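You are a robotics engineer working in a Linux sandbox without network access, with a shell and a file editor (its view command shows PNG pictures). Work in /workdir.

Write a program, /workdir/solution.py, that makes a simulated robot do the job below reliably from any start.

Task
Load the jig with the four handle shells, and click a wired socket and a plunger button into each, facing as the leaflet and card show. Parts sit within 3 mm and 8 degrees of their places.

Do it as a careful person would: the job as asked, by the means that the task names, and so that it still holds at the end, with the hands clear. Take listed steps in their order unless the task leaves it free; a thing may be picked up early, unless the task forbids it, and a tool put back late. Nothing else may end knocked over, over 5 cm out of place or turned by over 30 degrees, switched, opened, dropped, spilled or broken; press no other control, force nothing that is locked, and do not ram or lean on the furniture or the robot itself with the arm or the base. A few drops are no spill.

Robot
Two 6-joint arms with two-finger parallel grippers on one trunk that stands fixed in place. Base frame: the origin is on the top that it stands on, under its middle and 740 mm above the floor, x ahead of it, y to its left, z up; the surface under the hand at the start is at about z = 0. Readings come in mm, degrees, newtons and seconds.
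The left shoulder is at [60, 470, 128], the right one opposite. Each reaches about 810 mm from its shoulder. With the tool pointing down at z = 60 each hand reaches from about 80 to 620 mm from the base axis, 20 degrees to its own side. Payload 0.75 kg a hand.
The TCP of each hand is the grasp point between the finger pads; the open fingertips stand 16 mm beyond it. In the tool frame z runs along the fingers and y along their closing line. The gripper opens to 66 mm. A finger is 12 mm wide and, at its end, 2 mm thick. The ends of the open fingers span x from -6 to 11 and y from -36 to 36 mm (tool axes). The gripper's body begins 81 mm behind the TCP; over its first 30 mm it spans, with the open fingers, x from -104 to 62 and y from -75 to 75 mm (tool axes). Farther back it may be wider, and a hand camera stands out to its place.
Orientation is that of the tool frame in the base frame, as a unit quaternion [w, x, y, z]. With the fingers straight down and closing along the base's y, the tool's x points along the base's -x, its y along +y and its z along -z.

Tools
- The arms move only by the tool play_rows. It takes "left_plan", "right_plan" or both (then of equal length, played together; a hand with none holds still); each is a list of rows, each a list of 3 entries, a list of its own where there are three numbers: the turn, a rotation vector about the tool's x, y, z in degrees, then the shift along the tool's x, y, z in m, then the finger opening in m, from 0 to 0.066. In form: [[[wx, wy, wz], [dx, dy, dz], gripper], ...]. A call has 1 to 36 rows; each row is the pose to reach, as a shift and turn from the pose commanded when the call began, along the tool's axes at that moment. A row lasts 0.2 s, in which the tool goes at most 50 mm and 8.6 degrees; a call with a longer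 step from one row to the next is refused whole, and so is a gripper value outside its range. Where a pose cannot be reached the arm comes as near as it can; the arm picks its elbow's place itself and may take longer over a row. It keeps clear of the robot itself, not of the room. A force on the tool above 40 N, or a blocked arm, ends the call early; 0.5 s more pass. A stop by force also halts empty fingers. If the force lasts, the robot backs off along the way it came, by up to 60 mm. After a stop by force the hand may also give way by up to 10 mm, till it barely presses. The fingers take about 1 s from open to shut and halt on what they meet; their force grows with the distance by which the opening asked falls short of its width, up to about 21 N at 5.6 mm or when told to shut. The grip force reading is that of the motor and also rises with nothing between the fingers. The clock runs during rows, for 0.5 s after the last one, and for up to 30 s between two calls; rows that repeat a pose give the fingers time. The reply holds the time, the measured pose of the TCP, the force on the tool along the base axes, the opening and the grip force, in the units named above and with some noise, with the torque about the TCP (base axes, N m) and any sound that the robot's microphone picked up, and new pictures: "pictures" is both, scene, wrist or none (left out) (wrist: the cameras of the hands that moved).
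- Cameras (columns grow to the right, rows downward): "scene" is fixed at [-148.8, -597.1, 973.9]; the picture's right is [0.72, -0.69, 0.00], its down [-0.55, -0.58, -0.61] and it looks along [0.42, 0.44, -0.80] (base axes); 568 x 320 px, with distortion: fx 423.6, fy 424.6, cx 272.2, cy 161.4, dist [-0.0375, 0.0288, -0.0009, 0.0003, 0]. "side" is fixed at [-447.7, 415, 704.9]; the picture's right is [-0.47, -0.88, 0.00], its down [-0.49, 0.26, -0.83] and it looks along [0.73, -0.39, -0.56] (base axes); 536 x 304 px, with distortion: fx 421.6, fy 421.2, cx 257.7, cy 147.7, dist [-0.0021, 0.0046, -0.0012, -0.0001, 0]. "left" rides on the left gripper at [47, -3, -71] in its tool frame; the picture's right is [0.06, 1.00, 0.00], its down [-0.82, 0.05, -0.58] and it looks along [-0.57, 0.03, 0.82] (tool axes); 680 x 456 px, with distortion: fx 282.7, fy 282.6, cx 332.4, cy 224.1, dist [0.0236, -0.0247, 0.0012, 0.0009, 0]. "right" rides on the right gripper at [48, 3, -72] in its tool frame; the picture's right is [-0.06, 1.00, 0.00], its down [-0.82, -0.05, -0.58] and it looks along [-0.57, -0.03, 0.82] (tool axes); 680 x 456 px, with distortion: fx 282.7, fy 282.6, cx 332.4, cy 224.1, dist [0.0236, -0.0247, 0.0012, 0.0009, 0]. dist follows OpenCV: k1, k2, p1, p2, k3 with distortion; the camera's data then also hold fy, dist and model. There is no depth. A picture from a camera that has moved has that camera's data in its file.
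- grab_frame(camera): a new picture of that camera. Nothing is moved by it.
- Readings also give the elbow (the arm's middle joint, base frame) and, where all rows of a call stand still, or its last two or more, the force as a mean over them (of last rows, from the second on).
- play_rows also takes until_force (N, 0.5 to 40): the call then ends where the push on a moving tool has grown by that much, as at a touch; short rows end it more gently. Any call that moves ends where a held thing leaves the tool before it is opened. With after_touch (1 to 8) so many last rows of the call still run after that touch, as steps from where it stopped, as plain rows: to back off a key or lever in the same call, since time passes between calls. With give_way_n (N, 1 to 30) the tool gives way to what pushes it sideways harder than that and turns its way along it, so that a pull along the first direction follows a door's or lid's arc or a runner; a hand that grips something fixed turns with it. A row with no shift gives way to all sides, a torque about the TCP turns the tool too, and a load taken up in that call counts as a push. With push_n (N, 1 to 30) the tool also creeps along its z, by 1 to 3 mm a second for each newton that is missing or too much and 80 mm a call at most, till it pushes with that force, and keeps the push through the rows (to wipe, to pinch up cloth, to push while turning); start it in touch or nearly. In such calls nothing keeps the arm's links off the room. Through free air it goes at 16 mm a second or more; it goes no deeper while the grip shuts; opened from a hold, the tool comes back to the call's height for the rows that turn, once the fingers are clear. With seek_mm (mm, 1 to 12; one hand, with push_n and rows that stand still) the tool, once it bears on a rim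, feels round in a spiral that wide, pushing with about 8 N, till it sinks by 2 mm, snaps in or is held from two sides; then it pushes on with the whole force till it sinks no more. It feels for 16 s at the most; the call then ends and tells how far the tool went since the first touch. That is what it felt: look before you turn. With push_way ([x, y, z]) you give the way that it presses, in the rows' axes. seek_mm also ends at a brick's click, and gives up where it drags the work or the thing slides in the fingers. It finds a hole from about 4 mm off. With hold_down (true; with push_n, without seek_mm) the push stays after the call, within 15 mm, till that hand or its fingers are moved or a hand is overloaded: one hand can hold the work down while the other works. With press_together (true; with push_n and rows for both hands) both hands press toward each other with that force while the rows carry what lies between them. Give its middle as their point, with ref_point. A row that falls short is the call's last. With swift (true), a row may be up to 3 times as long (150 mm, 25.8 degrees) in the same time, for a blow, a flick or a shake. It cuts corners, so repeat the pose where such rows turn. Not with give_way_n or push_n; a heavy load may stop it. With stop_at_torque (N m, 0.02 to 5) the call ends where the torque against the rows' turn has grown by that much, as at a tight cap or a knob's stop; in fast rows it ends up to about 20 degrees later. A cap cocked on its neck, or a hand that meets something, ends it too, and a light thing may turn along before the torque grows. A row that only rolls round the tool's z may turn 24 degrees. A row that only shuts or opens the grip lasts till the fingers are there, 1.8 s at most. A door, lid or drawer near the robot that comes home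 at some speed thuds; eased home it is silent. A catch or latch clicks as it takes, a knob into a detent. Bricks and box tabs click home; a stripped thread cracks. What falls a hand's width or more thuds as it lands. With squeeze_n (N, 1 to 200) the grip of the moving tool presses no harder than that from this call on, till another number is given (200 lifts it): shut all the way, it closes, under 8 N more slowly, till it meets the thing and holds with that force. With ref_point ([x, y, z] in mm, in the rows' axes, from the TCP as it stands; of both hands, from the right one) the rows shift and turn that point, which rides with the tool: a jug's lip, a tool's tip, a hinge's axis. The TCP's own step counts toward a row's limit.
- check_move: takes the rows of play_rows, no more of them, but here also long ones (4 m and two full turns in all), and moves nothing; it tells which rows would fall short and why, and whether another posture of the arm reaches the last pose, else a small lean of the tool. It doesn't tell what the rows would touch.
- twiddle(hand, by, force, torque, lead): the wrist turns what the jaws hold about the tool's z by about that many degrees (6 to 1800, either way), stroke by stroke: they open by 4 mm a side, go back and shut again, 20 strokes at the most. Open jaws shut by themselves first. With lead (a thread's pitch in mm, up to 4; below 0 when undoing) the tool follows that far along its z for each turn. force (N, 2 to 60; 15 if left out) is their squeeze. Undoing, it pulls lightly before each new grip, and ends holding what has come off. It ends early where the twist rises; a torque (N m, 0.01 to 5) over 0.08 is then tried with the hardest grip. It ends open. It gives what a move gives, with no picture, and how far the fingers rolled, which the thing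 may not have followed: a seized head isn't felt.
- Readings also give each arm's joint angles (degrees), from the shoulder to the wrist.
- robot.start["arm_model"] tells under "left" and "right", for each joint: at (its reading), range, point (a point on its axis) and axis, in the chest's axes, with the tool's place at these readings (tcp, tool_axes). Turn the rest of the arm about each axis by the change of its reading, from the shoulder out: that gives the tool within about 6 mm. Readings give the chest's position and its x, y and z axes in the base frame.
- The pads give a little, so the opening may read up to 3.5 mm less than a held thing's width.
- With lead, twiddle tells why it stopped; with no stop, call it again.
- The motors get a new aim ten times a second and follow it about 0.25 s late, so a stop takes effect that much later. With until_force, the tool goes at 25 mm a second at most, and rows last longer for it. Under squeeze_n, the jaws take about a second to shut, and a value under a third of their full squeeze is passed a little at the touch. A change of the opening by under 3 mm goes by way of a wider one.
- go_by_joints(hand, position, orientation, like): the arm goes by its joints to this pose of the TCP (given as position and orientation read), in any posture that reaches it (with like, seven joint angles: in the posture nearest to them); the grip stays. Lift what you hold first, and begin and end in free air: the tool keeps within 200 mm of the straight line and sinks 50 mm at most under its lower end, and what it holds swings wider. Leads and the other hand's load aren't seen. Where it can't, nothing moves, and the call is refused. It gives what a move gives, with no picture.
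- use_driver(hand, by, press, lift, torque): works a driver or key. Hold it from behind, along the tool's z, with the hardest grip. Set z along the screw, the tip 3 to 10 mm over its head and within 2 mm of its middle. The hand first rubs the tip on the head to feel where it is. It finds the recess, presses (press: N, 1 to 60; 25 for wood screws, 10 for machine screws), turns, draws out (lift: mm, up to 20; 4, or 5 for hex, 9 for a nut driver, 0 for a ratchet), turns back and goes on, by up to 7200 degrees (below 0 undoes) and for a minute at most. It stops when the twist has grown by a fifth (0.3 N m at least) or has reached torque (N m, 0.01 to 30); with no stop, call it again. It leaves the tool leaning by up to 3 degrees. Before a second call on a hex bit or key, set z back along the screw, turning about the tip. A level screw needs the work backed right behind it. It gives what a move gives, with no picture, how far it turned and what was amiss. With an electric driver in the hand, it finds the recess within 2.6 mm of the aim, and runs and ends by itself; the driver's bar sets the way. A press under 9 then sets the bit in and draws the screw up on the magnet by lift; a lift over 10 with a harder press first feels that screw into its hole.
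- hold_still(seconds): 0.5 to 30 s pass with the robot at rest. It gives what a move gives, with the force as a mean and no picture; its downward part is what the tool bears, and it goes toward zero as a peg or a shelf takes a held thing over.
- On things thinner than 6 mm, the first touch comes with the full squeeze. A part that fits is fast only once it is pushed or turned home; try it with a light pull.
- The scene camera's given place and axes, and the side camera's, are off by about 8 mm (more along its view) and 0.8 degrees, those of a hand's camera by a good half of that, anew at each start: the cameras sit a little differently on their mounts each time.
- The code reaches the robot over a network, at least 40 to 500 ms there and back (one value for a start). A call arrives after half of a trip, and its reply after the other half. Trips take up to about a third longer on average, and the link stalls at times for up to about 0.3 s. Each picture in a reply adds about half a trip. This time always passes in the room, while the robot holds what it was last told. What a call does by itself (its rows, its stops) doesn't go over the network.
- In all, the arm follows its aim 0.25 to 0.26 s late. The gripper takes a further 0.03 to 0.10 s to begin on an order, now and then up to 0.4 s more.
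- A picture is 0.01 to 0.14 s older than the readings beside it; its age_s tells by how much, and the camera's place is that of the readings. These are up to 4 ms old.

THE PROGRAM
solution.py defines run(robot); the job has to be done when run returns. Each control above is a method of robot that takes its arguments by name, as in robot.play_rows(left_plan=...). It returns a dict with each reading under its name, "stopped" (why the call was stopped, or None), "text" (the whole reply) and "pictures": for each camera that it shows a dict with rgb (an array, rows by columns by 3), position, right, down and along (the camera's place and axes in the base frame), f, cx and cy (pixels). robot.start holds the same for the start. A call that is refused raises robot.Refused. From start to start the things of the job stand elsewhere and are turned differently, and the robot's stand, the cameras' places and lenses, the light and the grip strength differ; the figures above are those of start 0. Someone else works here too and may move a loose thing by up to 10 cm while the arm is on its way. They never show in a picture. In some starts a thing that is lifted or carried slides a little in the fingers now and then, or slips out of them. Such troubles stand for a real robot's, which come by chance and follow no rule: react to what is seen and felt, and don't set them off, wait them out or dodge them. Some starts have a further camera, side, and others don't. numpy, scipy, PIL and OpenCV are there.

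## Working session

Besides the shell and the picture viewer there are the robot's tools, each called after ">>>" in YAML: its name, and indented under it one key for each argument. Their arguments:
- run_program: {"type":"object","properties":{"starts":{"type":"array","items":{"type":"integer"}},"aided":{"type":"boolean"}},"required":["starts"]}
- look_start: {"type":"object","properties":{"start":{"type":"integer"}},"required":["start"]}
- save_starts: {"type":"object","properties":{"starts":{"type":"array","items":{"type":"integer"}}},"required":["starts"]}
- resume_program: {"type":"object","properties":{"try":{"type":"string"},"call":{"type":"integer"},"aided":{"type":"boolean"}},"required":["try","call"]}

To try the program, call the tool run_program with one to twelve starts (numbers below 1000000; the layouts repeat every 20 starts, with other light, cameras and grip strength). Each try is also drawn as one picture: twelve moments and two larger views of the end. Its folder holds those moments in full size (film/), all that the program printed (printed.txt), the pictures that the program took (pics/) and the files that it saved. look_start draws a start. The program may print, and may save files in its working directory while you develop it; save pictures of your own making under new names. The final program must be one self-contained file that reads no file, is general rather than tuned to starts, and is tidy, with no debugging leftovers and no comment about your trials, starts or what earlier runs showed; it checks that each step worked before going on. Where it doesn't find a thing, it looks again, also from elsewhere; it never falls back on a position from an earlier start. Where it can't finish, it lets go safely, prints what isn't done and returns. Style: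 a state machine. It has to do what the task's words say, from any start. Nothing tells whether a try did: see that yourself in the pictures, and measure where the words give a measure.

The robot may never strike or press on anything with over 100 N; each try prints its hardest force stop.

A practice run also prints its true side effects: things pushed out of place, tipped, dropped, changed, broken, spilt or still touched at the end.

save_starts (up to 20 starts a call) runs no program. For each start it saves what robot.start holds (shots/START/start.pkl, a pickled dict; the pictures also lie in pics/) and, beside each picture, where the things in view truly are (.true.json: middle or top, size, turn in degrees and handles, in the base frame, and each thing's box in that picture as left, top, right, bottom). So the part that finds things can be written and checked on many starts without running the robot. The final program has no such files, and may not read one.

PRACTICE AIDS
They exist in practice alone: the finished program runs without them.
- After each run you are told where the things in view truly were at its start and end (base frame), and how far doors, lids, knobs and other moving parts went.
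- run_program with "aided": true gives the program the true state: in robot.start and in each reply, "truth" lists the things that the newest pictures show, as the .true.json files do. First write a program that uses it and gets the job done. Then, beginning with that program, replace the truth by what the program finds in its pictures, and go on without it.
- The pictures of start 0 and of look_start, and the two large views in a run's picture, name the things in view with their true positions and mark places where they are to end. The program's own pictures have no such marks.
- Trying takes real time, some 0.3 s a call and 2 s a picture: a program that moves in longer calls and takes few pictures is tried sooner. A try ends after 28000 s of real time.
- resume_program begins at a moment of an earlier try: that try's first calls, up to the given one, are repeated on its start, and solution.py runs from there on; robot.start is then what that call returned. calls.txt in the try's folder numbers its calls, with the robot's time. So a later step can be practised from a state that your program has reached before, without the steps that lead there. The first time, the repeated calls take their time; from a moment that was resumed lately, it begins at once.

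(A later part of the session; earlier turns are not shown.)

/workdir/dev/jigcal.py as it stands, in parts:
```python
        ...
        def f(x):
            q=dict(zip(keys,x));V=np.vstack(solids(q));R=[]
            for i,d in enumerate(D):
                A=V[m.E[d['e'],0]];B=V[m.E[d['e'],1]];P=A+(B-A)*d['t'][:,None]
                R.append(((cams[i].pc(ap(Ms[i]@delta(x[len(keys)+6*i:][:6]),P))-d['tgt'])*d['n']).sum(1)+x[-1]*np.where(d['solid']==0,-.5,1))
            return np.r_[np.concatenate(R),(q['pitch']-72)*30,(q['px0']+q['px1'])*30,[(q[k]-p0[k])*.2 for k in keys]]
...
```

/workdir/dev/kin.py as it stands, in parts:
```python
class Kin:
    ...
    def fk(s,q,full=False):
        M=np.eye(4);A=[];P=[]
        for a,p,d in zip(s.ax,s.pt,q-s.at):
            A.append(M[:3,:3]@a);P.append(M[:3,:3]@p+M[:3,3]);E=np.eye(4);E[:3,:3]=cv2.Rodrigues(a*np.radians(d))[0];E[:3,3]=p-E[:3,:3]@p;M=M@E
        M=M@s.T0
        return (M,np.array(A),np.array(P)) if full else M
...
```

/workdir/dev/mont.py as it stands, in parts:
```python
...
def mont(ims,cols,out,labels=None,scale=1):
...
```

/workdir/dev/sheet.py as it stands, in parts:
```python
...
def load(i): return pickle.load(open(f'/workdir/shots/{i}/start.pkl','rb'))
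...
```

View /workdir/start0/pics/000_scene.png

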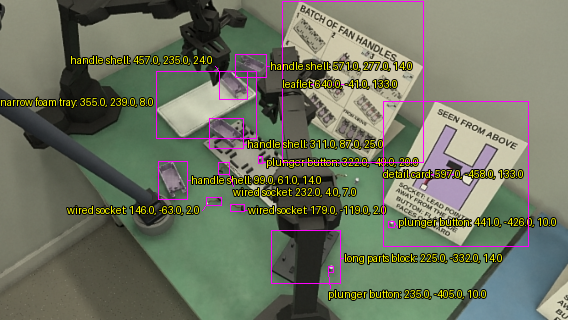

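```bash
cd /workdir; cat dev/fit.py; cat dev/kcal.py; cat dev/k3.py; cat dev/fingcal.py; cat solution.py | tail -40
```

```text
from geo import *
from scipy.spatial import ConvexHull
from scipy.optimize import least_squares
def box(x0,x1,y0,y1,z0,z1): return np.array([[x,y,z] for x in (x0,x1) for y in (y0,y1) for z in (z0,z1)],float)
class Model:
    def __init__(s,solids,mats=None):
        s.V=np.vstack(solids);s.mats=mats;E=[];N=[];S=[];s.planes=[];o=0;s.faces=[]
        for k,v in enumerate(solids):
            h=ConvexHull(v);eq=h.equations
            u=[]
            for e in eq:
                if not any(np.abs(e-w).max()<1e-5 for w in u): u.append(e)
            u=np.array(u);s.planes.append(u)
            for e in u:
                idx=np.nonzero(np.abs(v@e[:3]+e[3])<1e-4)[0];c=v[idx]-v[idx].mean(0);a=c[0]/np.linalg.norm(c[0]);b=np.cross(e[:3],a)
                s.faces.append((k,e,idx[np.argsort(np.arctan2(c@b,c@a))]+o))
            for i,(tri,nb) in enumerate(zip(h.simplices,h.neighbors)):
                for m,j in enumerate(nb):
                    if j>i and np.abs(eq[i]-eq[j]).max()>1e-5:
                        E.append(np.delete(tri,m)+o);N.append([eq[i,:3],eq[j,:3]]);S.append(k)
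            o+=len(v)
        s.E=np.array(E);s.N=np.array(N);s.S=np.array(S)
        n=max(len(p) for p in s.planes);s.PL=np.array([np.vstack([p]+[p[:1]]*(n-len(p))) for p in s.planes])
    def hits(s,eye,D):
        den=np.einsum('nd,skd->nsk',D,s.PL[...,:3]);num=-(s.PL[...,:3]@eye+s.PL[...,3])
        with np.errstate(divide='ignore',invalid='ignore'): t=num/den
        ti=np.where(den<0,t,-1e9).max(2);to=np.where(den>0,t,1e9).min(2)
        return np.where((ti<to)&(to>0),ti,np.inf)
    def samples(s,cam,M,step=4,crease=None,side=1.5):
        """M: object in camera. returns dict"""
        eye=inv(M)[:3,3];A=s.V[s.E[:,0]];B=s.V[s.E[:,1]]
        f=np.einsum('ekd,ed->ek',s.N,eye-A)>0
        sil=f[:,0]!=f[:,1];ok=sil.copy()
        if crease is not None: ok|=f.all(1)&((s.N[:,0]*s.N[:,1]).sum(1)<np.cos(np.radians(crease)))
        ok&=(ap(M,A)[:,2]>10)&(ap(M,B)[:,2]>10)
        e=np.nonzero(ok)[0];L=np.linalg.norm(cam.pc(ap(M,A[e]))-cam.pc(ap(M,B[e])),axis=1)
        n=np.clip((L/step).round().astype(int),1,80);t=np.concatenate([(np.arange(k)+.5)/k for k in n]);w=np.repeat(L/n/step,n);e=np.repeat(e,n)
        P=A[e]+(B[e]-A[e])*t[:,None];uv=cam.pc(ap(M,P));H,W=cam.rgb.shape[:2]
        k=(uv[:,0]>6)&(uv[:,0]<W-7)&(uv[:,1]>6)&(uv[:,1]<H-7);e,t,P,uv,w=e[k],t[k],P[k],uv[k],w[k]
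        D=P-eye;dist=np.linalg.norm(D,axis=1);D/=dist[:,None]
        k=s.hits(eye,D).min(1)>dist-0.05;e,t,P,uv,D,dist,w=e[k],t[k],P[k],uv[k],D[k],dist[k],w[k]
        o=np.cross(B[e]-A[e],D);o/=np.linalg.norm(o,axis=1)[:,None]+1e-9;o*=np.sign((o*s.N[e].sum(1)).sum(1)+1e-9)[:,None]
        tg=cam.pc(ap(M,P+(B[e]-A[e])*.001))-uv;nr=np.c_[-tg[:,1],tg[:,0]];nr/=np.linalg.norm(nr,axis=1)[:,None]+1e-12
        nr*=np.sign(((cam.pc(ap(M,P+o*.01))-uv)*nr).sum(1))[:,None]
        h=s.hits(eye,D+o*side/283);out=np.where(np.isfinite(h.min(1)),h.argmin(1),-1)
        return dict(e=e,t=t,P=P,uv=uv,n=nr,sil=sil[e],solid=s.S[e],out=out,w=w,outd=h.min(1)-dist)
def sub(d,k): return {a:b[k] for a,b in d.items()}
def prof(img,uv,n,r,ds=.5):
    s=np.arange(-r,r+1e-6,ds);g=(uv[:,None]+n[:,None]*s[None,:,None]).astype(np.float32)
    return s,cv2.remap(img,g[...,0],g[...,1],cv2.INTER_LINEAR,borderMode=cv2.BORDER_REPLICATE)
def search(img,uv,n,r,sign=1):
    s,p=prof(img,uv,n,r+1.5);g=p[:,3:]-p[:,:-3];s=(s[3:]+s[:-3])/2
    g=np.linalg.norm(g,axis=2) if g.ndim==3 else (g*sign if np.any(sign) else np.abs(g))
    i=(g*np.exp(-.5*(s/r)**2))[:,1:-1].argmax(1)+1;a=np.arange(len(g));l,c,h=g[a,i-1],g[a,i],g[a,i+1]
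    d=np.clip((l-h)/(2*np.minimum(l-2*c+h,-1e-6)),-1,1)
    return s[i]+d*.5,np.where((c>=l)&(c>=h),c,0)
def delta(x): return T(x[:3],rv(x[3:]))
def draw(cam,uvs,c=None,r=None,k=2,gam=1):
    im=cam.rgb[:,:,::-1];x0=y0=0
    if c is not None:
        x0,y0=int(c[0]-r),int(c[1]-r);im=cv2.warpAffine(im,np.float32([[1,0,-x0],[0,1,-y0]]),(2*r,2*r))
    im=cv2.resize((255*(im/255.)**gam).astype(np.uint8),None,fx=k,fy=k,interpolation=cv2.INTER_CUBIC)
    for uv,col in zip(uvs,[(0,255,255),(0,0,255),(255,255,0)]):
        for u in uv: cv2.circle(im,tuple((((u-[x0,y0]+.5)*k-.5)*8).round().astype(int).tolist()),4,col,-1,cv2.LINE_AA,3)
    return im
def fingermask(cam):
    g=cv2.GaussianBlur(cam.rgb.max(2),(0,0),1)<62
    g=cv2.morphologyEx(g.astype(np.uint8),cv2.MORPH_OPEN,np.ones((9,9)));n,l=cv2.connectedComponents(g)
    m=np.isin(l,[v for v in (l[330,20],l[330,660],l[300,20],l[300,660]) if v]);return cv2.dilate(m.astype(np.uint8),np.ones((9,9)))>0
def posefit(cam,M,P,tgt,n,w=None,fs=.5):
    w=1 if w is None else w
    f=lambda x:((cam.pc(ap(M@delta(x),P))-tgt)*n).sum(1)*w
    r=least_squares(f,np.zeros(6),loss='cauchy',f_scale=fs,max_nfev=15);return M@delta(r.x),r.fun
from fit import *
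import jigcal
exec(open('/workdir/dev/kin.py').read())
from base0 import qR
P=dict(pitch=72,px0=-72.8,px1=64.8,py=153,rx0=-59.1,rx1=-53.1,ry=16,rh=9,rc=2,rcz=3,a0=-50,a1=-28,b0=16,b1=38,s0=22.6,s1=28.6,sh=9,sc=2,scz=3,q0=32,q1=50,qy=11,qh=10,t0=53.1,t1=59.1,ty0=13,ty1=24,th=15,tc=2,tcz=3,qc=2,qcz=3)
JIG=Model(jigcal.solids(P))
def jigfit(c,M,coarse=24):
    G=cv2.GaussianBlur(c.rgb.astype(np.float32).mean(2),(0,0),.6);FM=fingermask(c)
    def vis(M):
        d=JIG.samples(c,M,6);u=d['uv'].round().astype(int)
        return sub(d,~FM[u[:,1],u[:,0]]&np.where(d['solid']==0,(d['out']<0)&(d['P'][:,2]>-.01),d['out']<=0))
    if coarse:
        d=vis(M);g=cv2.GaussianBlur(G,(0,0),2);best=[];sg=np.where(d['solid']==0,-1,1)
        for dx in range(-coarse,coarse+1,2):
            for dy in range(-coarse,coarse+1,2):
                s,q=prof(g,d['uv']+[dx,dy],d['n'],2,4);best.append((((q[:,1]-q[:,0])*sg).mean(),dx,dy))
        _,dx,dy=max(best);M=T(R=rv(np.degrees([-dy/283,dx/283,0])))@M
    for r in (8,6,4,2.5,2):
        d=vis(M);o,s=search(G,d['uv'],d['n'],r,np.where(d['solid']==0,-1,1)[:,None]);k=s>12
        M,res=posefit(c,M,d['P'][k],(d['uv']+d['n']*(o[:,None]-.15))[k],d['n'][k],fs=r/6)
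    return M,(np.abs(res)<.5).sum()/len(k)
if __name__=='__main__':
  out={}
  for run,J0 in (('005_start3',None),('005_start13',None)):
    L=pickle.load(open(f'/workdir/runs/{run}/log.pkl','rb'));st=L[0][4]
    for h in ('right','left'):
        K=Kin(st['arm_model'][h]);rows=[];J=None
        for tag,side,p,R,r in L[1:]:
            if side!=h: continue
            qr=np.array(r[h+'_joint angles'])[[0,1,3,4,5,6]];qc=K.ik(T(p,R),qr);qm=K.ik(T(r[h+'_position'],qR(r[h+'_orientation'])),qr);d=dict(tag=tag,qr=qr,qc=qc,qm=qm,F=r[h+'_contact_force'],Tq=r[h+'_torque'],Tm=T(r[h+'_position'],qR(r[h+'_orientation'])))
            if r.get('pictures'):
                c=Cam(r['pictures'][h]);d['Tc']=c.T
                if J is None:
                    best=[]
                    im=c.rect(100,500,-250,300,10,1).min(2)>150
                    im=cv2.morphologyEx(im.astype(np.uint8),cv2.MORPH_CLOSE,np.ones((25,25)))
                    for x in range(220,380,20):
                        for y in range(-80,120,20):
                            for a in (-10,0,10):
                                M=inv(c.T)@T([x,y,10],rv([0,0,a]));s=JIG.samples(c,M,12);g=cv2.GaussianBlur(c.rgb.astype(np.float32).mean(2),(0,0),4);_,q=prof(g,s['uv'],s['n'],4,8);best.append((((q[:,1]-q[:,0])*np.where(s['solid']==0,-3,1)).mean(),x,y,a))
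                    cand=[jigfit(c,inv(c.T)@T([x,y,10],rv([0,0,a])),14) for _,x,y,a in sorted(best)[-8:]];J=c.T@max(cand,key=lambda t:t[1])[0]
                M,s=jigfit(c,inv(c.T)@J);d['M']=M;d['s']=s
            rows.append(d)
        out[run,h]=(K,rows);print(run,h,J[:3,3],np.array([d['s'] for d in rows if 's' in d]))
  pickle.dump({k:(vars(K),r) for k,(K,r) in out.items()},open('kcal.pkl','wb'))
from kcal import *
D=pickle.load(open('kcal.pkl','rb'))
def logm(M): return np.r_[M[:3,3],np.degrees(Rot.from_matrix(M[:3,:3]).as_rotvec())]
def grav(K,q):
    M,A,P=K.fk(q,True)
    pts=[((P[1]+P[2])/2,1.0,2),((P[2]+P[4])/2,0.9,4),(P[4]+M[:3,2]*70+M[:3,0]*10,0.9,6)]
    return np.array([sum(np.dot(np.cross(p-P[j],[0,0,-9.81*m/1000]),A[j]) for p,m,n in pts if j<n) for j in range(6)])
if __name__=='__main__':
 for key,(kv,rows) in D.items():
    K=Kin.__new__(Kin);K.__dict__.update(kv);R=[d for d in rows if 'M' in d][4:24];[d.update(M=M) for d,M in zip(R,pickle.load(open('lens.pkl','rb'))[key][1])]
    C0=np.mean([inv(d['Tm'])@d['Tc'] for d in R],0);C0[:3,:3]=Rot.from_matrix(C0[:3,:3]).as_matrix();J0=R[0]['Tc']@R[0]['M'];J0=T([*J0[:2,3],10],rv([0,0,logm(J0)[5]]))
    G=np.array([grav(K,d['qm']) for d in R])
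    for mode in range(4):
        def f(x,raw=False):
            o=[]
            for d,g in zip(R,G):
                q=d['qm']+x[9:15]
                if mode>0: q=q+x[15:21]*g
                if mode>1: q=q+x[21:27]*np.tanh((d['qc']-d['qm']-np.mean([e['qc']-e['qm'] for e in R],0))/.15)
                if mode>2: q=q+x[27:33]*np.tanh(g/.03)
                Tt=K.fk(q);E=inv(Tt)@(J0@delta([x[0],x[1],0,0,0,x[2]])@inv(d['M'])@inv(C0@delta(x[3:9])));e=logm(E);o.append(np.r_[Tt[:3,:3]@e[:3],Tt[:3,:3]@e[3:]])
            o=np.array(o)
            return o if raw else np.r_[(o*[1,1,1,3,3,3]).ravel(),x[3:6]/4,x[6:9]/.6,x[9:]/3]
        x=least_squares(f,np.zeros(33),max_nfev=8).x;o=f(x,True)
        print(key,mode,'rms',np.sqrt((o**2).mean(0)))
        if mode in(1,3): print('    cam',x[3:9],'off',x[9:15],'comp',x[15:21],'\n    bl',x[21:27],'gs',x[27:])
    
from kcal2 import *
LN=pickle.load(open('lens.pkl','rb'))
def handeye(key):
    kv,rows=D[key];K=Kin.__new__(Kin);K.__dict__.update(kv);R=[d for d in rows if 'M' in d][4:24];Ms=LN[key][1]
    C0=np.mean([inv(d['Tm'])@d['Tc'] for d in R],0);C0[:3,:3]=Rot.from_matrix(C0[:3,:3]).as_matrix();J0=R[0]['Tc']@Ms[0];J0=T([*J0[:2,3],10],rv([0,0,logm(J0)[5]]))
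    def f(x):
        o=[logm(inv(K.fk(d['qm']+x[9:15]))@(J0@delta([x[0],x[1],0,0,0,x[2]])@inv(M)@inv(C0@delta(x[3:9])))) for d,M in zip(R,Ms)]
        return np.r_[(np.array(o)*[1,1,1,3,3,3]).ravel()*4,x[3:6]/4,x[6:9]/.5,x[9:]/3]
    x=least_squares(f,np.zeros(15),max_nfev=8).x;return C0@delta(x[3:9]),C0
def fing(p,w):
    x0,x1,zt,y0,y1,X0,X1,Y0,Y1,zo=p
    v=np.array([[x,y+w/2,zt+(zo if y==y1 else 0)] for x in (x0,x1) for y in (y0,y1)]+[[x,y+w/2,-20] for x in (X0,X1) for y in (Y0,Y1)])
    return [v,v*[1,-1,1]]
data=[];C=[]
for n,key in enumerate(D):
    run,h=key;c,c0=handeye(key);C.append(c);print(key,c[:3,3],c0[:3,3],c0[:3,:3].round(4).tolist())
    L=pickle.load(open(f'/workdir/runs/{run}/log.pkl','rb'))
    for t,s,p,R,r in [l for l in L[1:] if l[1]==h and l[4].get('pictures')][:8]:
        cam=Cam(r['pictures'][h]);k=LN[key][0];cam.K[0,0],cam.K[1,1],cam.K[0,2],cam.K[1,2]=k[:4];cam.d[:4]=k[4:8]/100
        if r[h+'_grip_width']>2: data.append((n,cam,r[h+'_grip_width'],cv2.GaussianBlur(cam.rgb.astype(np.float32).mean(2),(0,0),.6)))
p=np.array([-6,6,16,0,2,-13,13,1,16,0.]);rz=np.zeros((4,6))
lines=[(3,7),(2,3),(0,2),(0,4)]
def pts(p,w):
    out=[]
    for v in fing(p,w):
        for (a,b),t in zip(lines,(np.linspace(.08,.75,14),np.array([.5]),np.linspace(.2,.8,6),np.linspace(.08,.9,14))): out.append(np.c_[v[a]+(v[b]-v[a])*t[:,None],np.tile(v[b]-v[a],(len(t),1)),np.tile(v.mean(0),(len(t),1))])
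    return np.vstack(out)
for r in (14,12,8,6,4,3,2,2):
    cs=[]
    for n,cam,w,G in data:
        M=inv(delta(rz[n])@C[n]);Q=pts(p,w);uv=cam.pc(ap(M,Q[:,:3]));tg=cam.pc(ap(M,Q[:,:3]+Q[:,3:6]*.001))-uv;nr=np.c_[-tg[:,1],tg[:,0]]/np.linalg.norm(tg,axis=1)[:,None]
        nr*=np.sign(((uv-cam.pc(ap(M,Q[:,6:])))*nr).sum(1))[:,None];o,s=search(G,uv,nr,r);cs.append((uv+nr*o[:,None],nr,s>10))
    def f(x): return np.r_[np.concatenate([((cam.pc(ap(inv(delta(x[10+6*n:][:6])@C[n]),pts(x[:10],w)[:,:3]))-t)*nr).sum(1)*k for (n,cam,w,G),(t,nr,k) in zip(data,cs)]),(x[10:].reshape(4,6)*[3,3,3,10,10,.3]).ravel(),x[9]]
    s=least_squares(f,np.r_[p,rz.ravel()],loss='soft_l1',f_scale=r/8,max_nfev=15);p=s.x[:10];rz=s.x[10:].reshape(4,6);print(r,p,np.median(np.abs(s.fun[s.fun!=0])))
print(rz)
res=s.fun[:-25].reshape(len(data),-1);print(np.median(res,0))
mont([draw(cam,[cam.pc(ap(inv(delta(rz[n])@C[n]),pts(p,w)[:,:3]))],(335,230),140,3,.5) for n,cam,w,G in (data[14],data[16])],2,'/workdir/v/m.png')
def reach(side,p,R):
    sh=np.array([60,470 if side=='left' else -470,128.]);return np.linalg.norm(np.array(p)-R[:,2]*199.75-sh)
class Kin:
    def __init__(s,model,chest=(0,0,128)):
        k=[0,1,3,4,5,6];s.at=np.array(model['at'])[k];s.rng=np.array(model['range'])[k]
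        s.pt=np.array(model['point'])[k]+chest;s.ax=np.array(model['axis'])[k];s.ax/=np.linalg.norm(s.ax,axis=1)[:,None]
        s.T0=np.eye(4);s.T0[:3,:3]=Rot.from_matrix(np.array(model['tool_axes']).T).as_matrix();s.T0[:3,3]=np.array(model['tcp'])+chest
    def fk(s,q,full=False):
        M=np.eye(4);A=[];P=[]
        for a,p,d in zip(s.ax,s.pt,q-s.at):
            A.append(M[:3,:3]@a);P.append(M[:3,:3]@p+M[:3,3]);E=np.eye(4);E[:3,:3]=cv2.Rodrigues(a*np.radians(d))[0];E[:3,3]=p-E[:3,:3]@p;M=M@E
        M=M@s.T0
        return (M,np.array(A),np.array(P)) if full else M
    def ik(s,G,q):
        q=np.array(q,float)
        for _ in range(40):
            M,A,P=s.fk(q,True);e=np.r_[G[:3,3]-M[:3,3],200*Rot.from_matrix(G[:3,:3]@M[:3,:3].T).as_rotvec()]
            if np.abs(e).max()<1e-3: return q
            J=np.c_[np.cross(A,M[:3,3]-P),200*A].T;d=np.degrees(np.linalg.solve(J.T@J+np.eye(6),J.T@e));q+=d*min(1,25/np.abs(d).max())
        return None
def run(robot):
    rng=np.random.default_rng(int(abs(robot.start['left_position'][0])*10))
    A={h:Arm(robot,h) for h in ('left','right')}
    LOG.append(('start',None,None,None,robot.start))
    A['left'].move([250,330,280])
    for h,sg in (('right',-1),('left',1)):
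        a=A[h];K=Kin(robot.start['arm_model'][h]);n=0;yaw=0
        for g in (66,44,22,8,0):
            a.move([290,sg*90,170],down(0,20),g=g,hold=4,pictures='wrist',tag='fing')
        while n<18:
            y=-sg*rng.uniform(-70,170);R=down(y,rng.choice([0,0,rng.uniform(-10,40)]),rng.choice([0,rng.uniform(-20,20)]))
            tg=np.array([290+rng.uniform(-40,40),rng.uniform(-60,60)+sg*50,10]);c=np.array([47.5,0,-71.5]);al=np.array([-.57,0,.82]);p=tg-R@(c+al*rng.uniform(140,300))
            if reach(h,p,R)>590 or p[2]<85 or p[2]>220 or p[0]>370 or p[0]<170 or abs(y-yaw)>150: continue
            a.move(p,R,g=66,pictures='wrist',tag='cal',hold=1);n+=1;yaw=y
        p=np.array([300,sg*50,90.]);a.move(p+[0,0,50],down(0));a.move(p,down(0),pictures='wrist',tag='st')
        for ax in range(3):
            for k,d in enumerate([2]*6+[-2]*12+[2]*6):
                p=p+np.eye(3)[ax]*d*(2 if ax==2 else 1);a.move(p,pictures='wrist' if k%6==5 else 'none',tag='st%d'%ax)
        a.move([250,sg*330,280],down(0))
    save()
```

```bash
cd /workdir; cat dev/shell1.py dev/lens.py dev/tr.py dev/mont.py; python -c "
import pickle
s=pickle.load(open('shots/0/start.pkl','rb'))
print(s.keys()); print(s['arm_model']); print({k:(v.keys()) for k,v in s['pictures'].items()}); print(s['text'][:1500])
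"; ls shots/0 shots/0/pics
```

```text
from kcal2 import *
LN=pickle.load(open('lens.pkl','rb'))
def views(run):
    out=[]
    for h in ('right','left'):
        L=pickle.load(open(f'/workdir/runs/{run}/log.pkl','rb'));k,Ms=LN[run,h]
        for M,r in zip(Ms,[r for t,s,p,R,r in L[1:] if s==h and r.get('pictures')][4:24]):
            c=Cam(r['pictures'][h]);c.K[0,0],c.K[1,1],c.K[0,2],c.K[1,2]=k[:4];c.d[:4]=k[4:8]/100;c.T=inv(M);out.append(c)
    return out
def plane(c,S,o,u,v,nu,nv,k):
    a,b=np.meshgrid(np.arange(nu*k)/k,np.arange(nv*k)/k);uv=c.proj(ap(S,np.array(o)+a[...,None]*u+b[...,None]*v)).astype(np.float32)
    return cv2.remap(c.rgb,uv[...,0],uv[...,1],cv2.INTER_CUBIC)[:,:,::-1].copy()
if __name__=='__main__':
    V=views('005_start13');S=T([119,79,-10],rv([0,0,70]))
    for i,c in enumerate(V):
        e=ap(inv(S),c.T[:3,3]);uv=c.proj(ap(S,[[-50,0,13],[50,0,13]]));u=uv.round().astype(int)
        if (uv>5).all() and (uv[:,0]<675).all() and (uv[:,1]<450).all() and not fingermask(c)[u[:,1],u[:,0]].any(): print(i,e.round(0))
    mont([grid(V[i].rect(70,180,10,150,17,3),180,150,3) for i in (24,26,28)],3,'/workdir/v/m.png')
from kcal2 import *
import copy
out={}
for (run,h),(kv,rows) in D.items():
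    L=pickle.load(open(f'/workdir/runs/{run}/log.pkl','rb'))
    pics=[Cam(r['pictures'][h]) for t,s,p,R,r in L[1:] if s==h and r.get('pictures')][4:24]
    Ms=[d['M'] for d in rows if 'M' in d][4:24]
    G=[cv2.GaussianBlur(c.rgb.astype(np.float32).mean(2),(0,0),.6) for c in pics];FM=[fingermask(c) for c in pics]
    c=copy.deepcopy(pics[0]);k=np.r_[c.K[0,0],c.K[1,1],c.K[0,2],c.K[1,2],c.d[:4]*100,0];k0=k.copy()
    def setk(k): c.K[0,0],c.K[1,1],c.K[0,2],c.K[1,2]=k[:4];c.d[:4]=k[4:8]/100
    for r in (5,4,3,2,2):
        C=[]
        for i,M in enumerate(Ms):
            d=JIG.samples(c,M,7);u=d['uv'].round().astype(int);d=sub(d,~FM[i][u[:,1],u[:,0]]&np.where(d['solid']==0,(d['out']<0)&(d['P'][:,2]>-.01),d['out']<=0))
            o,s=search(G[i],d['uv'],d['n'],r,np.where(d['solid']==0,-1,1)[:,None]);d['tgt']=d['uv']+d['n']*o[:,None];C.append(sub(d,s>12))
        for it in range(3):
            H=np.eye(9)*1e-3;b=np.zeros(9);keep=[];al=[]
            for M,d in zip(Ms,C):
                def f(x):
                    setk(k+x[6:]);return ((c.pc(ap(M@delta(x[:6]),d['P']))-d['tgt'])*d['n']).sum(1)+(k[8]+x[14])*np.where(d['solid']==0,-.5,1)
                r0=f(np.zeros(15));J=np.array([(f(e*1e-3)-r0)/1e-3 for e in np.eye(15)]).T;w=1/(1+(r0/(r/5))**2);A=J.T@(J*w[:,None]);g=J.T@(w*r0);Ai=inv(A[:6,:6])
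                H+=A[6:,6:]-A[6:,:6]@Ai@A[:6,6:];b+=g[6:]-A[6:,:6]@Ai@g[:6];keep.append((Ai,A[:6,6:],g[:6]));al.append(r0)
            dk=-np.linalg.solve(H,b);k=k+dk;setk(k);Ms=[M@delta(-Ai@(g+B@dk)) for M,(Ai,B,g) in zip(Ms,keep)]
    al=np.concatenate(al);print(run,h,k-k0,np.median(np.abs(al)),(np.abs(al)<.5).mean());out[run,h]=(k,Ms)
pickle.dump(out,open('lens.pkl','wb'))
import json,glob
def truth(i):
    d={}
    for f in glob.glob(f'/workdir/shots/{i}/pics/*.true.json'):
        for t in json.load(open(f))['things']:
            d[(t['name'],tuple(t['centre']))]=t
    return sorted(d.values(),key=lambda t:t['name'])
if __name__=='__main__':
  for i in range(20):
    T=truth(i)
    print('--',i)
    for n in sorted(set(t['name'] for t in T)):
        print('  ',n[:8],' | '.join('%d %d %d y%d t%d'%(*t['centre'],t['yaw'],t['tilt']) for t in T if t['name']==n), )
  print(set((t['name'],tuple(t['size'])) for i in range(20) for t in truth(i)))
import sys,cv2,numpy as np
def mont(ims,cols,out,labels=None,scale=1):
    ims=[cv2.resize(i,None,fx=scale,fy=scale,interpolation=cv2.INTER_CUBIC if scale>1 else cv2.INTER_AREA) if scale!=1 else i.copy() for i in ims]
    h=max(i.shape[0] for i in ims);w=max(i.shape[1] for i in ims)
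    rows=(len(ims)+cols-1)//cols
    o=np.zeros((rows*h,cols*w,3),np.uint8)
    for k,i in enumerate(ims):
        if i.ndim==2: i=cv2.cvtColor(i,cv2.COLOR_GRAY2BGR)
        if labels: i=np.ascontiguousarray(i);cv2.putText(i,str(labels[k]),(3,14),0,0.45,(0,255,255),1)
        o[k//cols*h:k//cols*h+i.shape[0],k%cols*w:k%cols*w+i.shape[1]]=i
    cv2.imwrite(out,o)
if __name__=='__main__':
    cols=int(sys.argv[1]);sc=float(sys.argv[2]);fs=sys.argv[3:]
    mont([cv2.imread(f) for f in fs],cols,'/workdir/v/m.png',[f.split('/')[-1] for f in fs],sc)
dict_keys(['stopped', 'text', 'time', 'left_position', 'left_orientation', 'left_contact_force', 'left_torque', 'left_grip_width', 'left_grasp_force', 'left_joint angles', 'left_elbow', 'right_position', 'right_orientation', 'right_contact_force', 'right_torque', 'right_grip_width', 'right_grasp_force', 'right_joint angles', 'right_elbow', 'chest position', 'chest axes', 'pictures', 'arm_model'])
{'left': {'at': [60.41, 18.81, 0.0, 54.81, 0.0, 107.08, 60.36], 'range': [[-175.0, 175.0], [-104.0, 70.0], [0.0, 0.0], [2.0, 178.0], [-175.0, 175.0], [-105.0, 126.0], [-175.0, 175.0]], 'point': [[60.0, 470.0, -48.0], [60.0, 470.0, 0.0], [60.0, 470.0, 0.0], [135.6, 336.8, 264.8], [230.4, 170.0, 321.2], [277.7, 86.6, 349.4], [277.1, 87.7, 244.7]], 'axis': [[0.0, 0.0, -1.0], [0.8696, 0.4938, 0.0], [0.0, 0.0, 0.0], [0.8696, 0.4938, 0.0], [-0.4737, 0.8343, -0.282], [0.8696, 0.4938, 0.0], [0.006, -0.0106, 0.9999]], 'slides': [False, False, False, False, False, False, False], 'tcp': [276.6, 88.7, 149.7], 'tool_axes': [[-1.0, 0.0001, 0.0052], [0.0001, 0.9999, 0.0106], [-0.0052, 0.0106, -0.9999]]}, 'right': {'at': [50.89, 11.99, 0.0, 71.7, 0.19, 96.91, 50.83], 'range': [[-175.0, 175.0], [-104.0, 70.0], [0.0, 0.0], [2.0, 178.0], [-175.0, 175.0], [-105.0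, 126.0], [-175.0, 175.0]], 'point': [[60.0, -470.0, -48.0], [60.0, -470.0, 0.0], [60.0, -470.0, 0.0], [136.1, -376.4, 281.1], [261.5, -222.2, 303.1], [324.2, -145.1, 314.1], [323.2, -145.7, 209.3]], 'axis': [[0.0, 0.0, 1.0], [-0.776, 0.6308, 0.0], [0.0, 0.0, 0.0], [-0.776, 0.6308, 0.0], [0.627, 0.7713, 0.1098], [-0.7762, 0.6305, 0.0033], [-0.0092, -0.0061, -0.9999]], 'slides': [False, False, False, False, False, False, False], 'tcp': [322.4, -146.3, 114.3], 'tool_axes': [[-1.0, -0.0006, 0.0084], [-0.0006, 1.0, -0.0061], [-0.0084, -0.0061, -0.9999]]}}
{'scene': dict_keys(['position', 'right', 'down', 'along', 'f', 'cx', 'cy', 'fy', 'dist', 'model', 'age_s', 'rgb']), 'right': dict_keys(['position', 'right', 'down', 'along', 'f', 'cx', 'cy', 'fy', 'dist', 'model', 'age_s', 'rgb']), 'left': dict_keys(['position', 'right', 'down', 'along', 'f', 'cx', 'cy', 'fy', 'dist', 'model', 'age_s', 'rgb']), 'side': dict_keys(['position', 'right', 'down', 'along', 'f', 'cx', 'cy', 'fy', 'dist', 'model', 'age_s', 'rgb'])}
time: 0.0
left_position: [276.6, 88.7, 277.9]
left_orientation: [-0.003, 0.0, 1.0, 0.005]
left_contact_force: [1.0, 0.6, 0.8]
left_torque: [-0.01, 0.04, -0.03]
left_grip_width: 66.0
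left_grasp_force: 0.1
left_joint angles: [60.4, 18.8, 0.0, 54.8, 0.0, 107.1, 60.4]
left_elbow: [136.1, 337.0, 393.0]
right_position: [322.4, -146.4, 242.2]
right_orientation: [-0.004, 0.0, 1.0, -0.004]
right_contact_force: [0.0, 0.3, 0.3]
right_torque: [0.02, -0.03, 0.0]
right_grip_width: 66.0
right_grasp_force: 0.0
right_joint angles: [50.9, 12.0, 0.0, 71.7, 0.2, 96.9, 50.8]
right_elbow: [136.0, -375.9, 409.0]
chest position: [-0.0, -0.0, 128.0]
chest axes: [[1.0, -0.0002, 0.0], [0.0002, 1.0, 0.0], [0.0, 0.0, 1.0]]
shots/0:
pics
start.pkl

shots/0/pics:
000_left.json
000_left.png
000_left.true.json
000_right.json
000_right.png
000_right.true.json
000_scene.json
000_scene.png
000_scene.true.json
000_side.json
000_side.png
000_side.true.json
```

```bash
cd /workdir; cat dev/jigcal.py | head -30; python - <<'E'
import sys;sys.path.insert(0,'dev')
from mont import mont
import cv2,glob
fs=sorted(glob.glob('runs/004_start0/pics/*right.png'))
print(len(fs))
mont([cv2.imread(f)[60:330,170:510] for f in fs[2:22]],5,'v/m.png',[f.split('/')[-1] for f in fs[2:22]],1)
E
```

```text
from fit import *
p0=dict(pitch=72,px0=-69,px1=69,py=153,rx0=-55,rx1=-49,ry=16,rh=9,rc=2,rcz=3,a0=-46,a1=-24,b0=20,b1=42,s0=22.6,s1=28.6,sh=9,sc=2,scz=3,q0=36,q1=54,qy=11,qh=11,t0=57,t1=63,ty0=13,ty1=24,th=15,tc=2,tcz=3,qc=2,qcz=3)
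def cham(x0,x1,y0,y1,h,ax,sg,c,cz):
    b=box(x0,x1,y0,y1,0,h);top=(b[:,2]>0)&(b[:,ax]==(b[:,ax].max() if sg>0 else b[:,ax].min()))
    lo=b[top].copy();lo[:,2]-=cz;b[top,ax]-=sg*c;return np.vstack([b,lo])
def solids(p):
    g=type('o',(),p);S=[box(g.px0,g.px1,-g.py,g.py,-10,0)]
    for k in (-1.5,-.5,.5,1.5):
        L=[cham(g.rx0,g.rx1,-g.ry,g.ry,g.rh,0,1,g.rc,g.rcz),np.vstack([box(g.q0,g.q1,-g.qy,g.qy,0,g.qh-g.qcz),box(g.q0,g.q1,-g.qy+g.qc,g.qy-g.qc,0,g.qh)[1::2]])]
        for m in (1,-1):
            L+=[v*[1,m,1] for v in (cham(g.a0,g.a1,g.s0,g.s1,g.sh,1,-1,g.sc,g.scz),cham(g.b0,g.b1,g.s0,g.s1,g.sh,1,-1,g.sc,g.scz),cham(g.t0,g.t1,g.ty0,g.ty1,g.th,0,-1,g.tc,g.tcz))]
        S+=[v+[0,k*g.pitch,0] for v in L]
    return S
if __name__=='__main__':
    names=[('004',n) for n in '031 033 034 035 039 041 042 043 046 048 049'.split()]+[('003',n) for n in '032 033 034 036'.split()]
    cams=[pic(*n) for n in names];J=T([314,-46,10],rv([0,0,-1]));Ms=[inv(c.T)@J for c in cams];p=dict(p0);keys=list(p)
    G=[cv2.GaussianBlur(c.rgb.astype(np.float32).mean(2),(0,0),.6) for c in cams]
    FM=[fingermask(c)|(cv2.dilate((cv2.GaussianBlur(c.rgb[...,2].astype(np.float32)-c.rgb[...,1],(0,0),1.5)>6).astype(np.uint8),np.ones((7,7)))>0) for c in cams]
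    def corr(m,i,r):
        d=m.samples(cams[i],Ms[i],5);u=d['uv'].round().astype(int)
        k=~FM[i][u[:,1],u[:,0]]&np.where(d['solid']==0,(d['out']<0)&(d['P'][:,2]>-.01),d['out']<=0);d=sub(d,k)
        o,s=search(G[i],d['uv'],d['n'],r,np.where(d['solid']==0,-1,1)[:,None]);d['tgt']=d['uv']+d['n']*o[:,None];return sub(d,s>12)
    m=Model(solids(p))
    for i,c in enumerate(cams):
        d=m.samples(c,Ms[i],5);u=d['uv'].round().astype(int);d=sub(d,~FM[i][u[:,1],u[:,0]]&(d['solid']>0)&(d['out']<=0));g=cv2.GaussianBlur(G[i],(0,0),2);best=[]
        for dx in range(-24,25,2):
            for dy in range(-24,25,2):
                s,q=prof(g,d['uv']+[dx,dy],d['n'],2,4);best.append(((q[:,1]-q[:,0]).mean(),dx,dy))
        _,dx,dy=max(best);Ms[i]=T(R=rv(np.degrees([-dy/283,dx/283,0])))@Ms[i]
        for r in (8,6,4):
21
```

View /workdir/v/m.png

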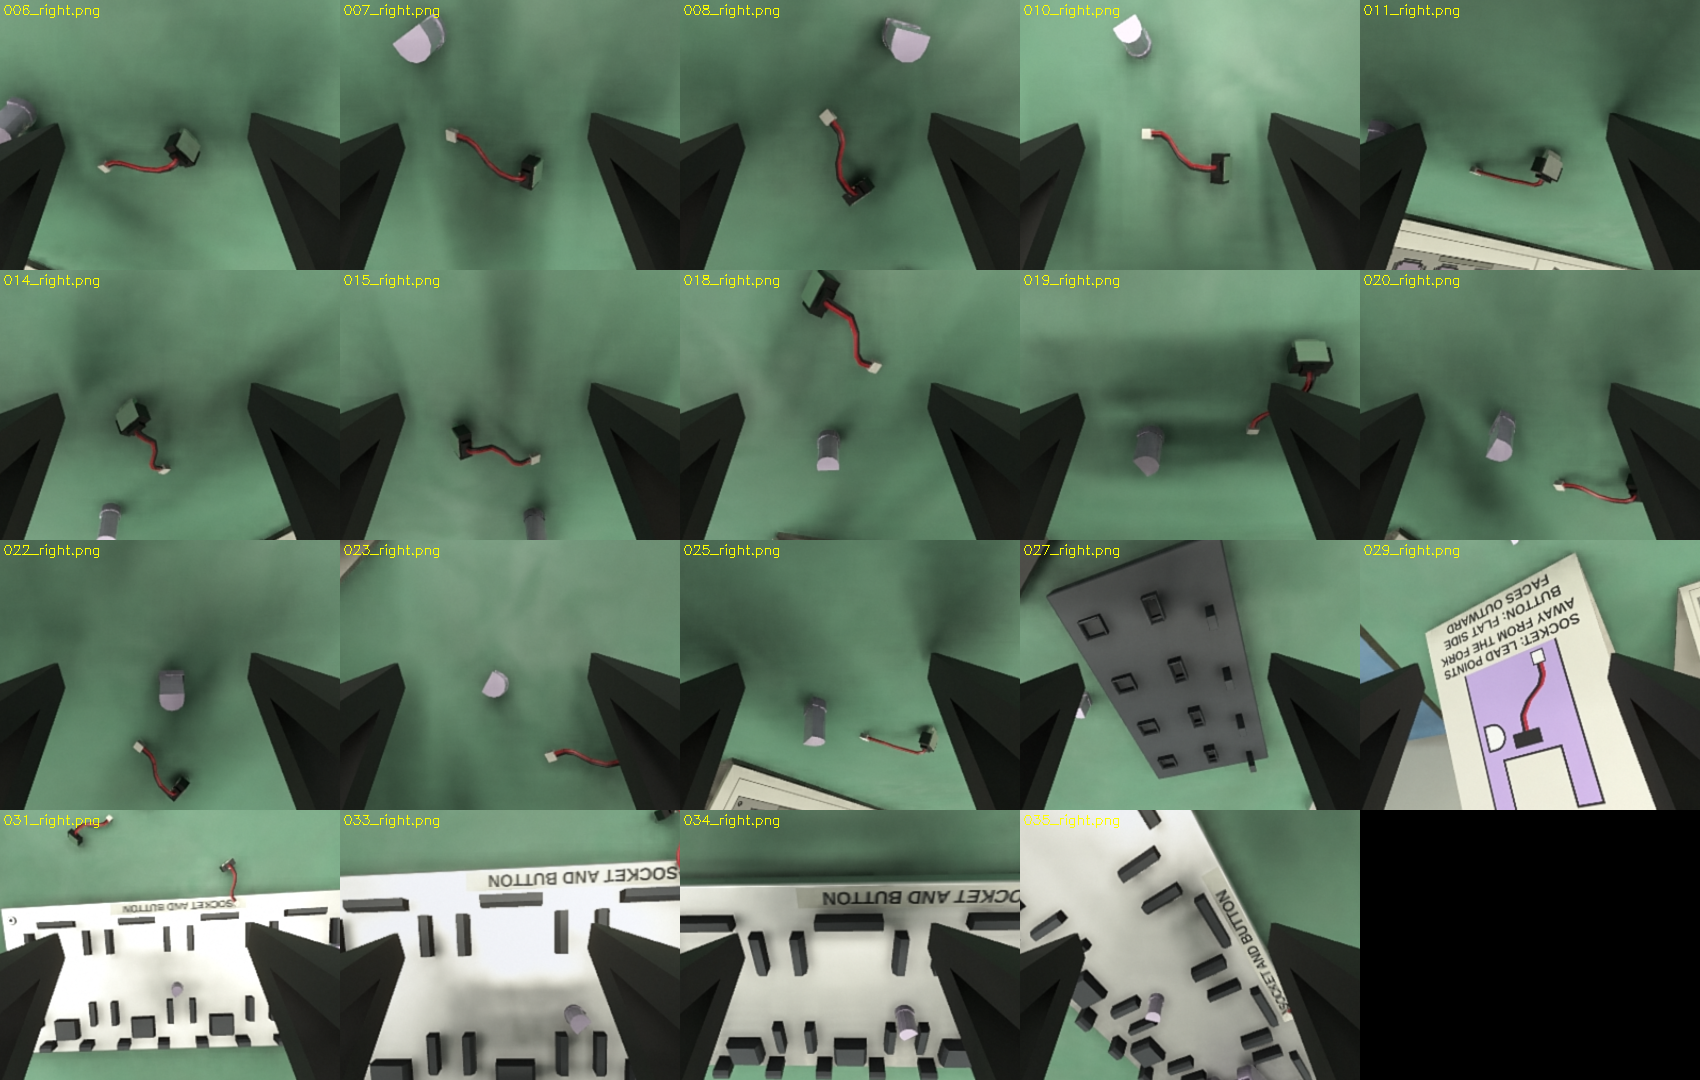

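```bash
cd /workdir; python - <<'E'
import sys;sys.path.insert(0,'dev')
from mont import mont
import cv2,glob,pickle
mont([cv2.imread(f'shots/{i}/pics/000_scene.png') for i in range(20)],4,'v/m.png',list(range(20)),0.8)
s=pickle.load(open('shots/3/start.pkl','rb'))
print({k:v for k,v in s['pictures']['right'].items() if k!='rgb'})
for i in range(20):
    s=pickle.load(open(f'shots/{i}/start.pkl','rb'));print(i,s['chest position'],s['arm_model']['left']['point'][1],s['left_position'],s['right_position'],s['left_grip_width'])
E
cd dev; python - <<'E'
from kcal import *
D=pickle.load(open('kcal.pkl','rb'))
for key,(kv,rows) in D.items():
    K=Kin.__new__(Kin);K.__dict__.update(kv);X=[];Y=[]
    for d in rows:
        if d['qc'] is None or d['qm'] is None: continue
        M,A,P=K.fk(d['qm'],True);tau=np.cross(A,(M[:3,3]-P)/1000)@np.array(d['F'])+A@np.array(d['Tq'])
        if np.abs(d['qm']-d['qc']).max()<3: X.append(d['qm']-d['qc']);Y.append(tau)
    X=np.array(X);Y=np.array(Y)
    print(key,len(X));print(' k Nm/deg',np.array([np.polyfit(X[:,j],Y[:,j],1)[0] for j in range(6)]),'corr',np.array([np.corrcoef(X[:,j],Y[:,j])[0,1] for j in range(6)]),'sd',Y.std(0))
E
```

```text
{'position': array([301.3, -60.9, 288.2]), 'right': array([ 0.0583,  0.9983, -0.0081]), 'down': array([ 0.8204, -0.0433,  0.5702]), 'along': array([ 0.5689, -0.0399, -0.8215]), 'f': 282.7, 'cx': 332.4, 'cy': 224.1, 'fy': 282.6, 'dist': array([ 0.0236, -0.0247,  0.0012,  0.0009,  0.    ]), 'model': 'radial', 'age_s': 0.047}
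0 [-0.0, -0.0, 128.0] [60.0, 470.0, 0.0] [276.6, 88.7, 277.9] [322.4, -146.4, 242.2] 66.0
1 [0.0, 0.0, 127.8] [60.0, 470.0, 0.0] [329.7, 129.9, 217.5] [322.1, -148.1, 244.7] 66.0
2 [0.1, -0.1, 128.0] [60.0, 470.0, 0.0] [436.0, 349.4, 217.7] [353.1, -27.7, 214.9] 66.0
3 [-0.3, -0.2, 127.7] [60.0, 470.0, 0.0] [326.5, 262.3, 256.4] [348.4, -64.3, 216.7] 66.0
4 [-0.1, -0.0, 128.0] [60.0, 470.0, 0.0] [357.0, 218.4, 218.4] [347.8, -68.3, 216.2] 65.9
5 [-0.1, -0.2, 128.2] [60.0, 470.0, 0.0] [318.0, 157.9, 268.7] [272.2, -100.5, 268.1] 65.9
6 [-0.1, 0.0, 128.0] [60.0, 470.0, 0.0] [334.9, 116.4, 240.0] [371.0, -193.4, 217.4] 66.0
7 [0.2, -0.1, 128.1] [60.0, 470.0, 0.0] [370.6, 194.1, 217.7] [276.9, -85.5, 258.1] 66.0
8 [0.0, -0.1, 128.0] [60.0, 470.0, 0.0] [353.6, 224.1, 217.5] [337.3, -108.3, 252.0] 66.0
9 [-0.0, -0.1, 127.9] [60.0, 470.0, 0.0] [366.9, 201.6, 218.2] [335.8, -112.0, 216.6] 65.9
10 [0.1, -0.3, 127.9] [60.0, 470.0, 0.0] [331.6, 125.0, 254.1] [318.2, -155.7, 217.9] 65.9
11 [0.0, 0.0, 127.9] [60.0, 470.0, 0.0] [319.8, 154.2, 285.3] [341.1, -94.2, 242.5] 66.0
12 [0.0, -0.0, 128.1] [60.0, 470.0, 0.0] [321.2, 149.5, 264.9] [336.0, -113.5, 217.5] 65.9
13 [0.0, -0.1, 128.1] [60.0, 470.0, 0.0] [344.2, 83.5, 216.1] [368.1, -198.8, 216.8] 66.0
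14 [-0.2, -0.1, 128.1] [60.0, 470.0, 0.0] [274.7, 93.6, 277.6] [318.8, -155.1, 218.1] 66.0
15 [0.0, 0.0, 128.0] [60.0, 470.0, 0.0] [299.9, 188.8, 280.8] [343.9, -84.0, 216.7] 66.0
16 [0.1, -0.0, 127.8] [60.0, 470.0, 0.0] [335.0, 115.9, 216.9] [299.2, -190.1, 277.3] 66.0
17 [0.0, -0.0, 128.1] [60.0, 470.0, 0.0] [318.0, 272.2, 242.1] [290.2, -0.2, 215.6] 66.0
18 [0.0, 0.2, 127.9] [60.0, 470.0, 0.0] [352.1, 226.4, 218.7] [350.1, -56.6, 215.7] 65.9
19 [-0.0, -0.0, 128.0] [60.0, 470.0, 0.0] [310.7, 170.4, 251.2] [283.0, -64.2, 269.0] 65.9
('005_start3', 'right') 98
 k Nm/deg [ 1.13  0.07  6.43  0.3  -3.85  0.06] corr [ 0.4   0.04  0.78  0.19 -0.54  0.38] sd [0.46 1.58 3.71 0.17 2.28 0.04]
('005_start3', 'left') 99
 k Nm/deg [ 0.98  0.03  6.4   0.15 -4.49  0.13] corr [ 0.38  0.01  0.8   0.1  -0.63  0.64] sd [0.38 1.8  3.98 0.16 2.36 0.04]
('005_start13', 'right') 98
 k Nm/deg [ 0.64 -0.2   7.52  0.33 -4.15  0.09] corr [ 0.27 -0.08  0.84  0.19 -0.5   0.62] sd [0.43 1.96 4.43 0.17 2.55 0.03]
('005_start13', 'left') 99
 k Nm/deg [ 0.78 -0.05  6.62  0.68 -4.71  0.08] corr [ 0.25 -0.02  0.82  0.37 -0.54  0.58] sd [0.5  1.84 4.31 0.21 2.62 0.04]
```

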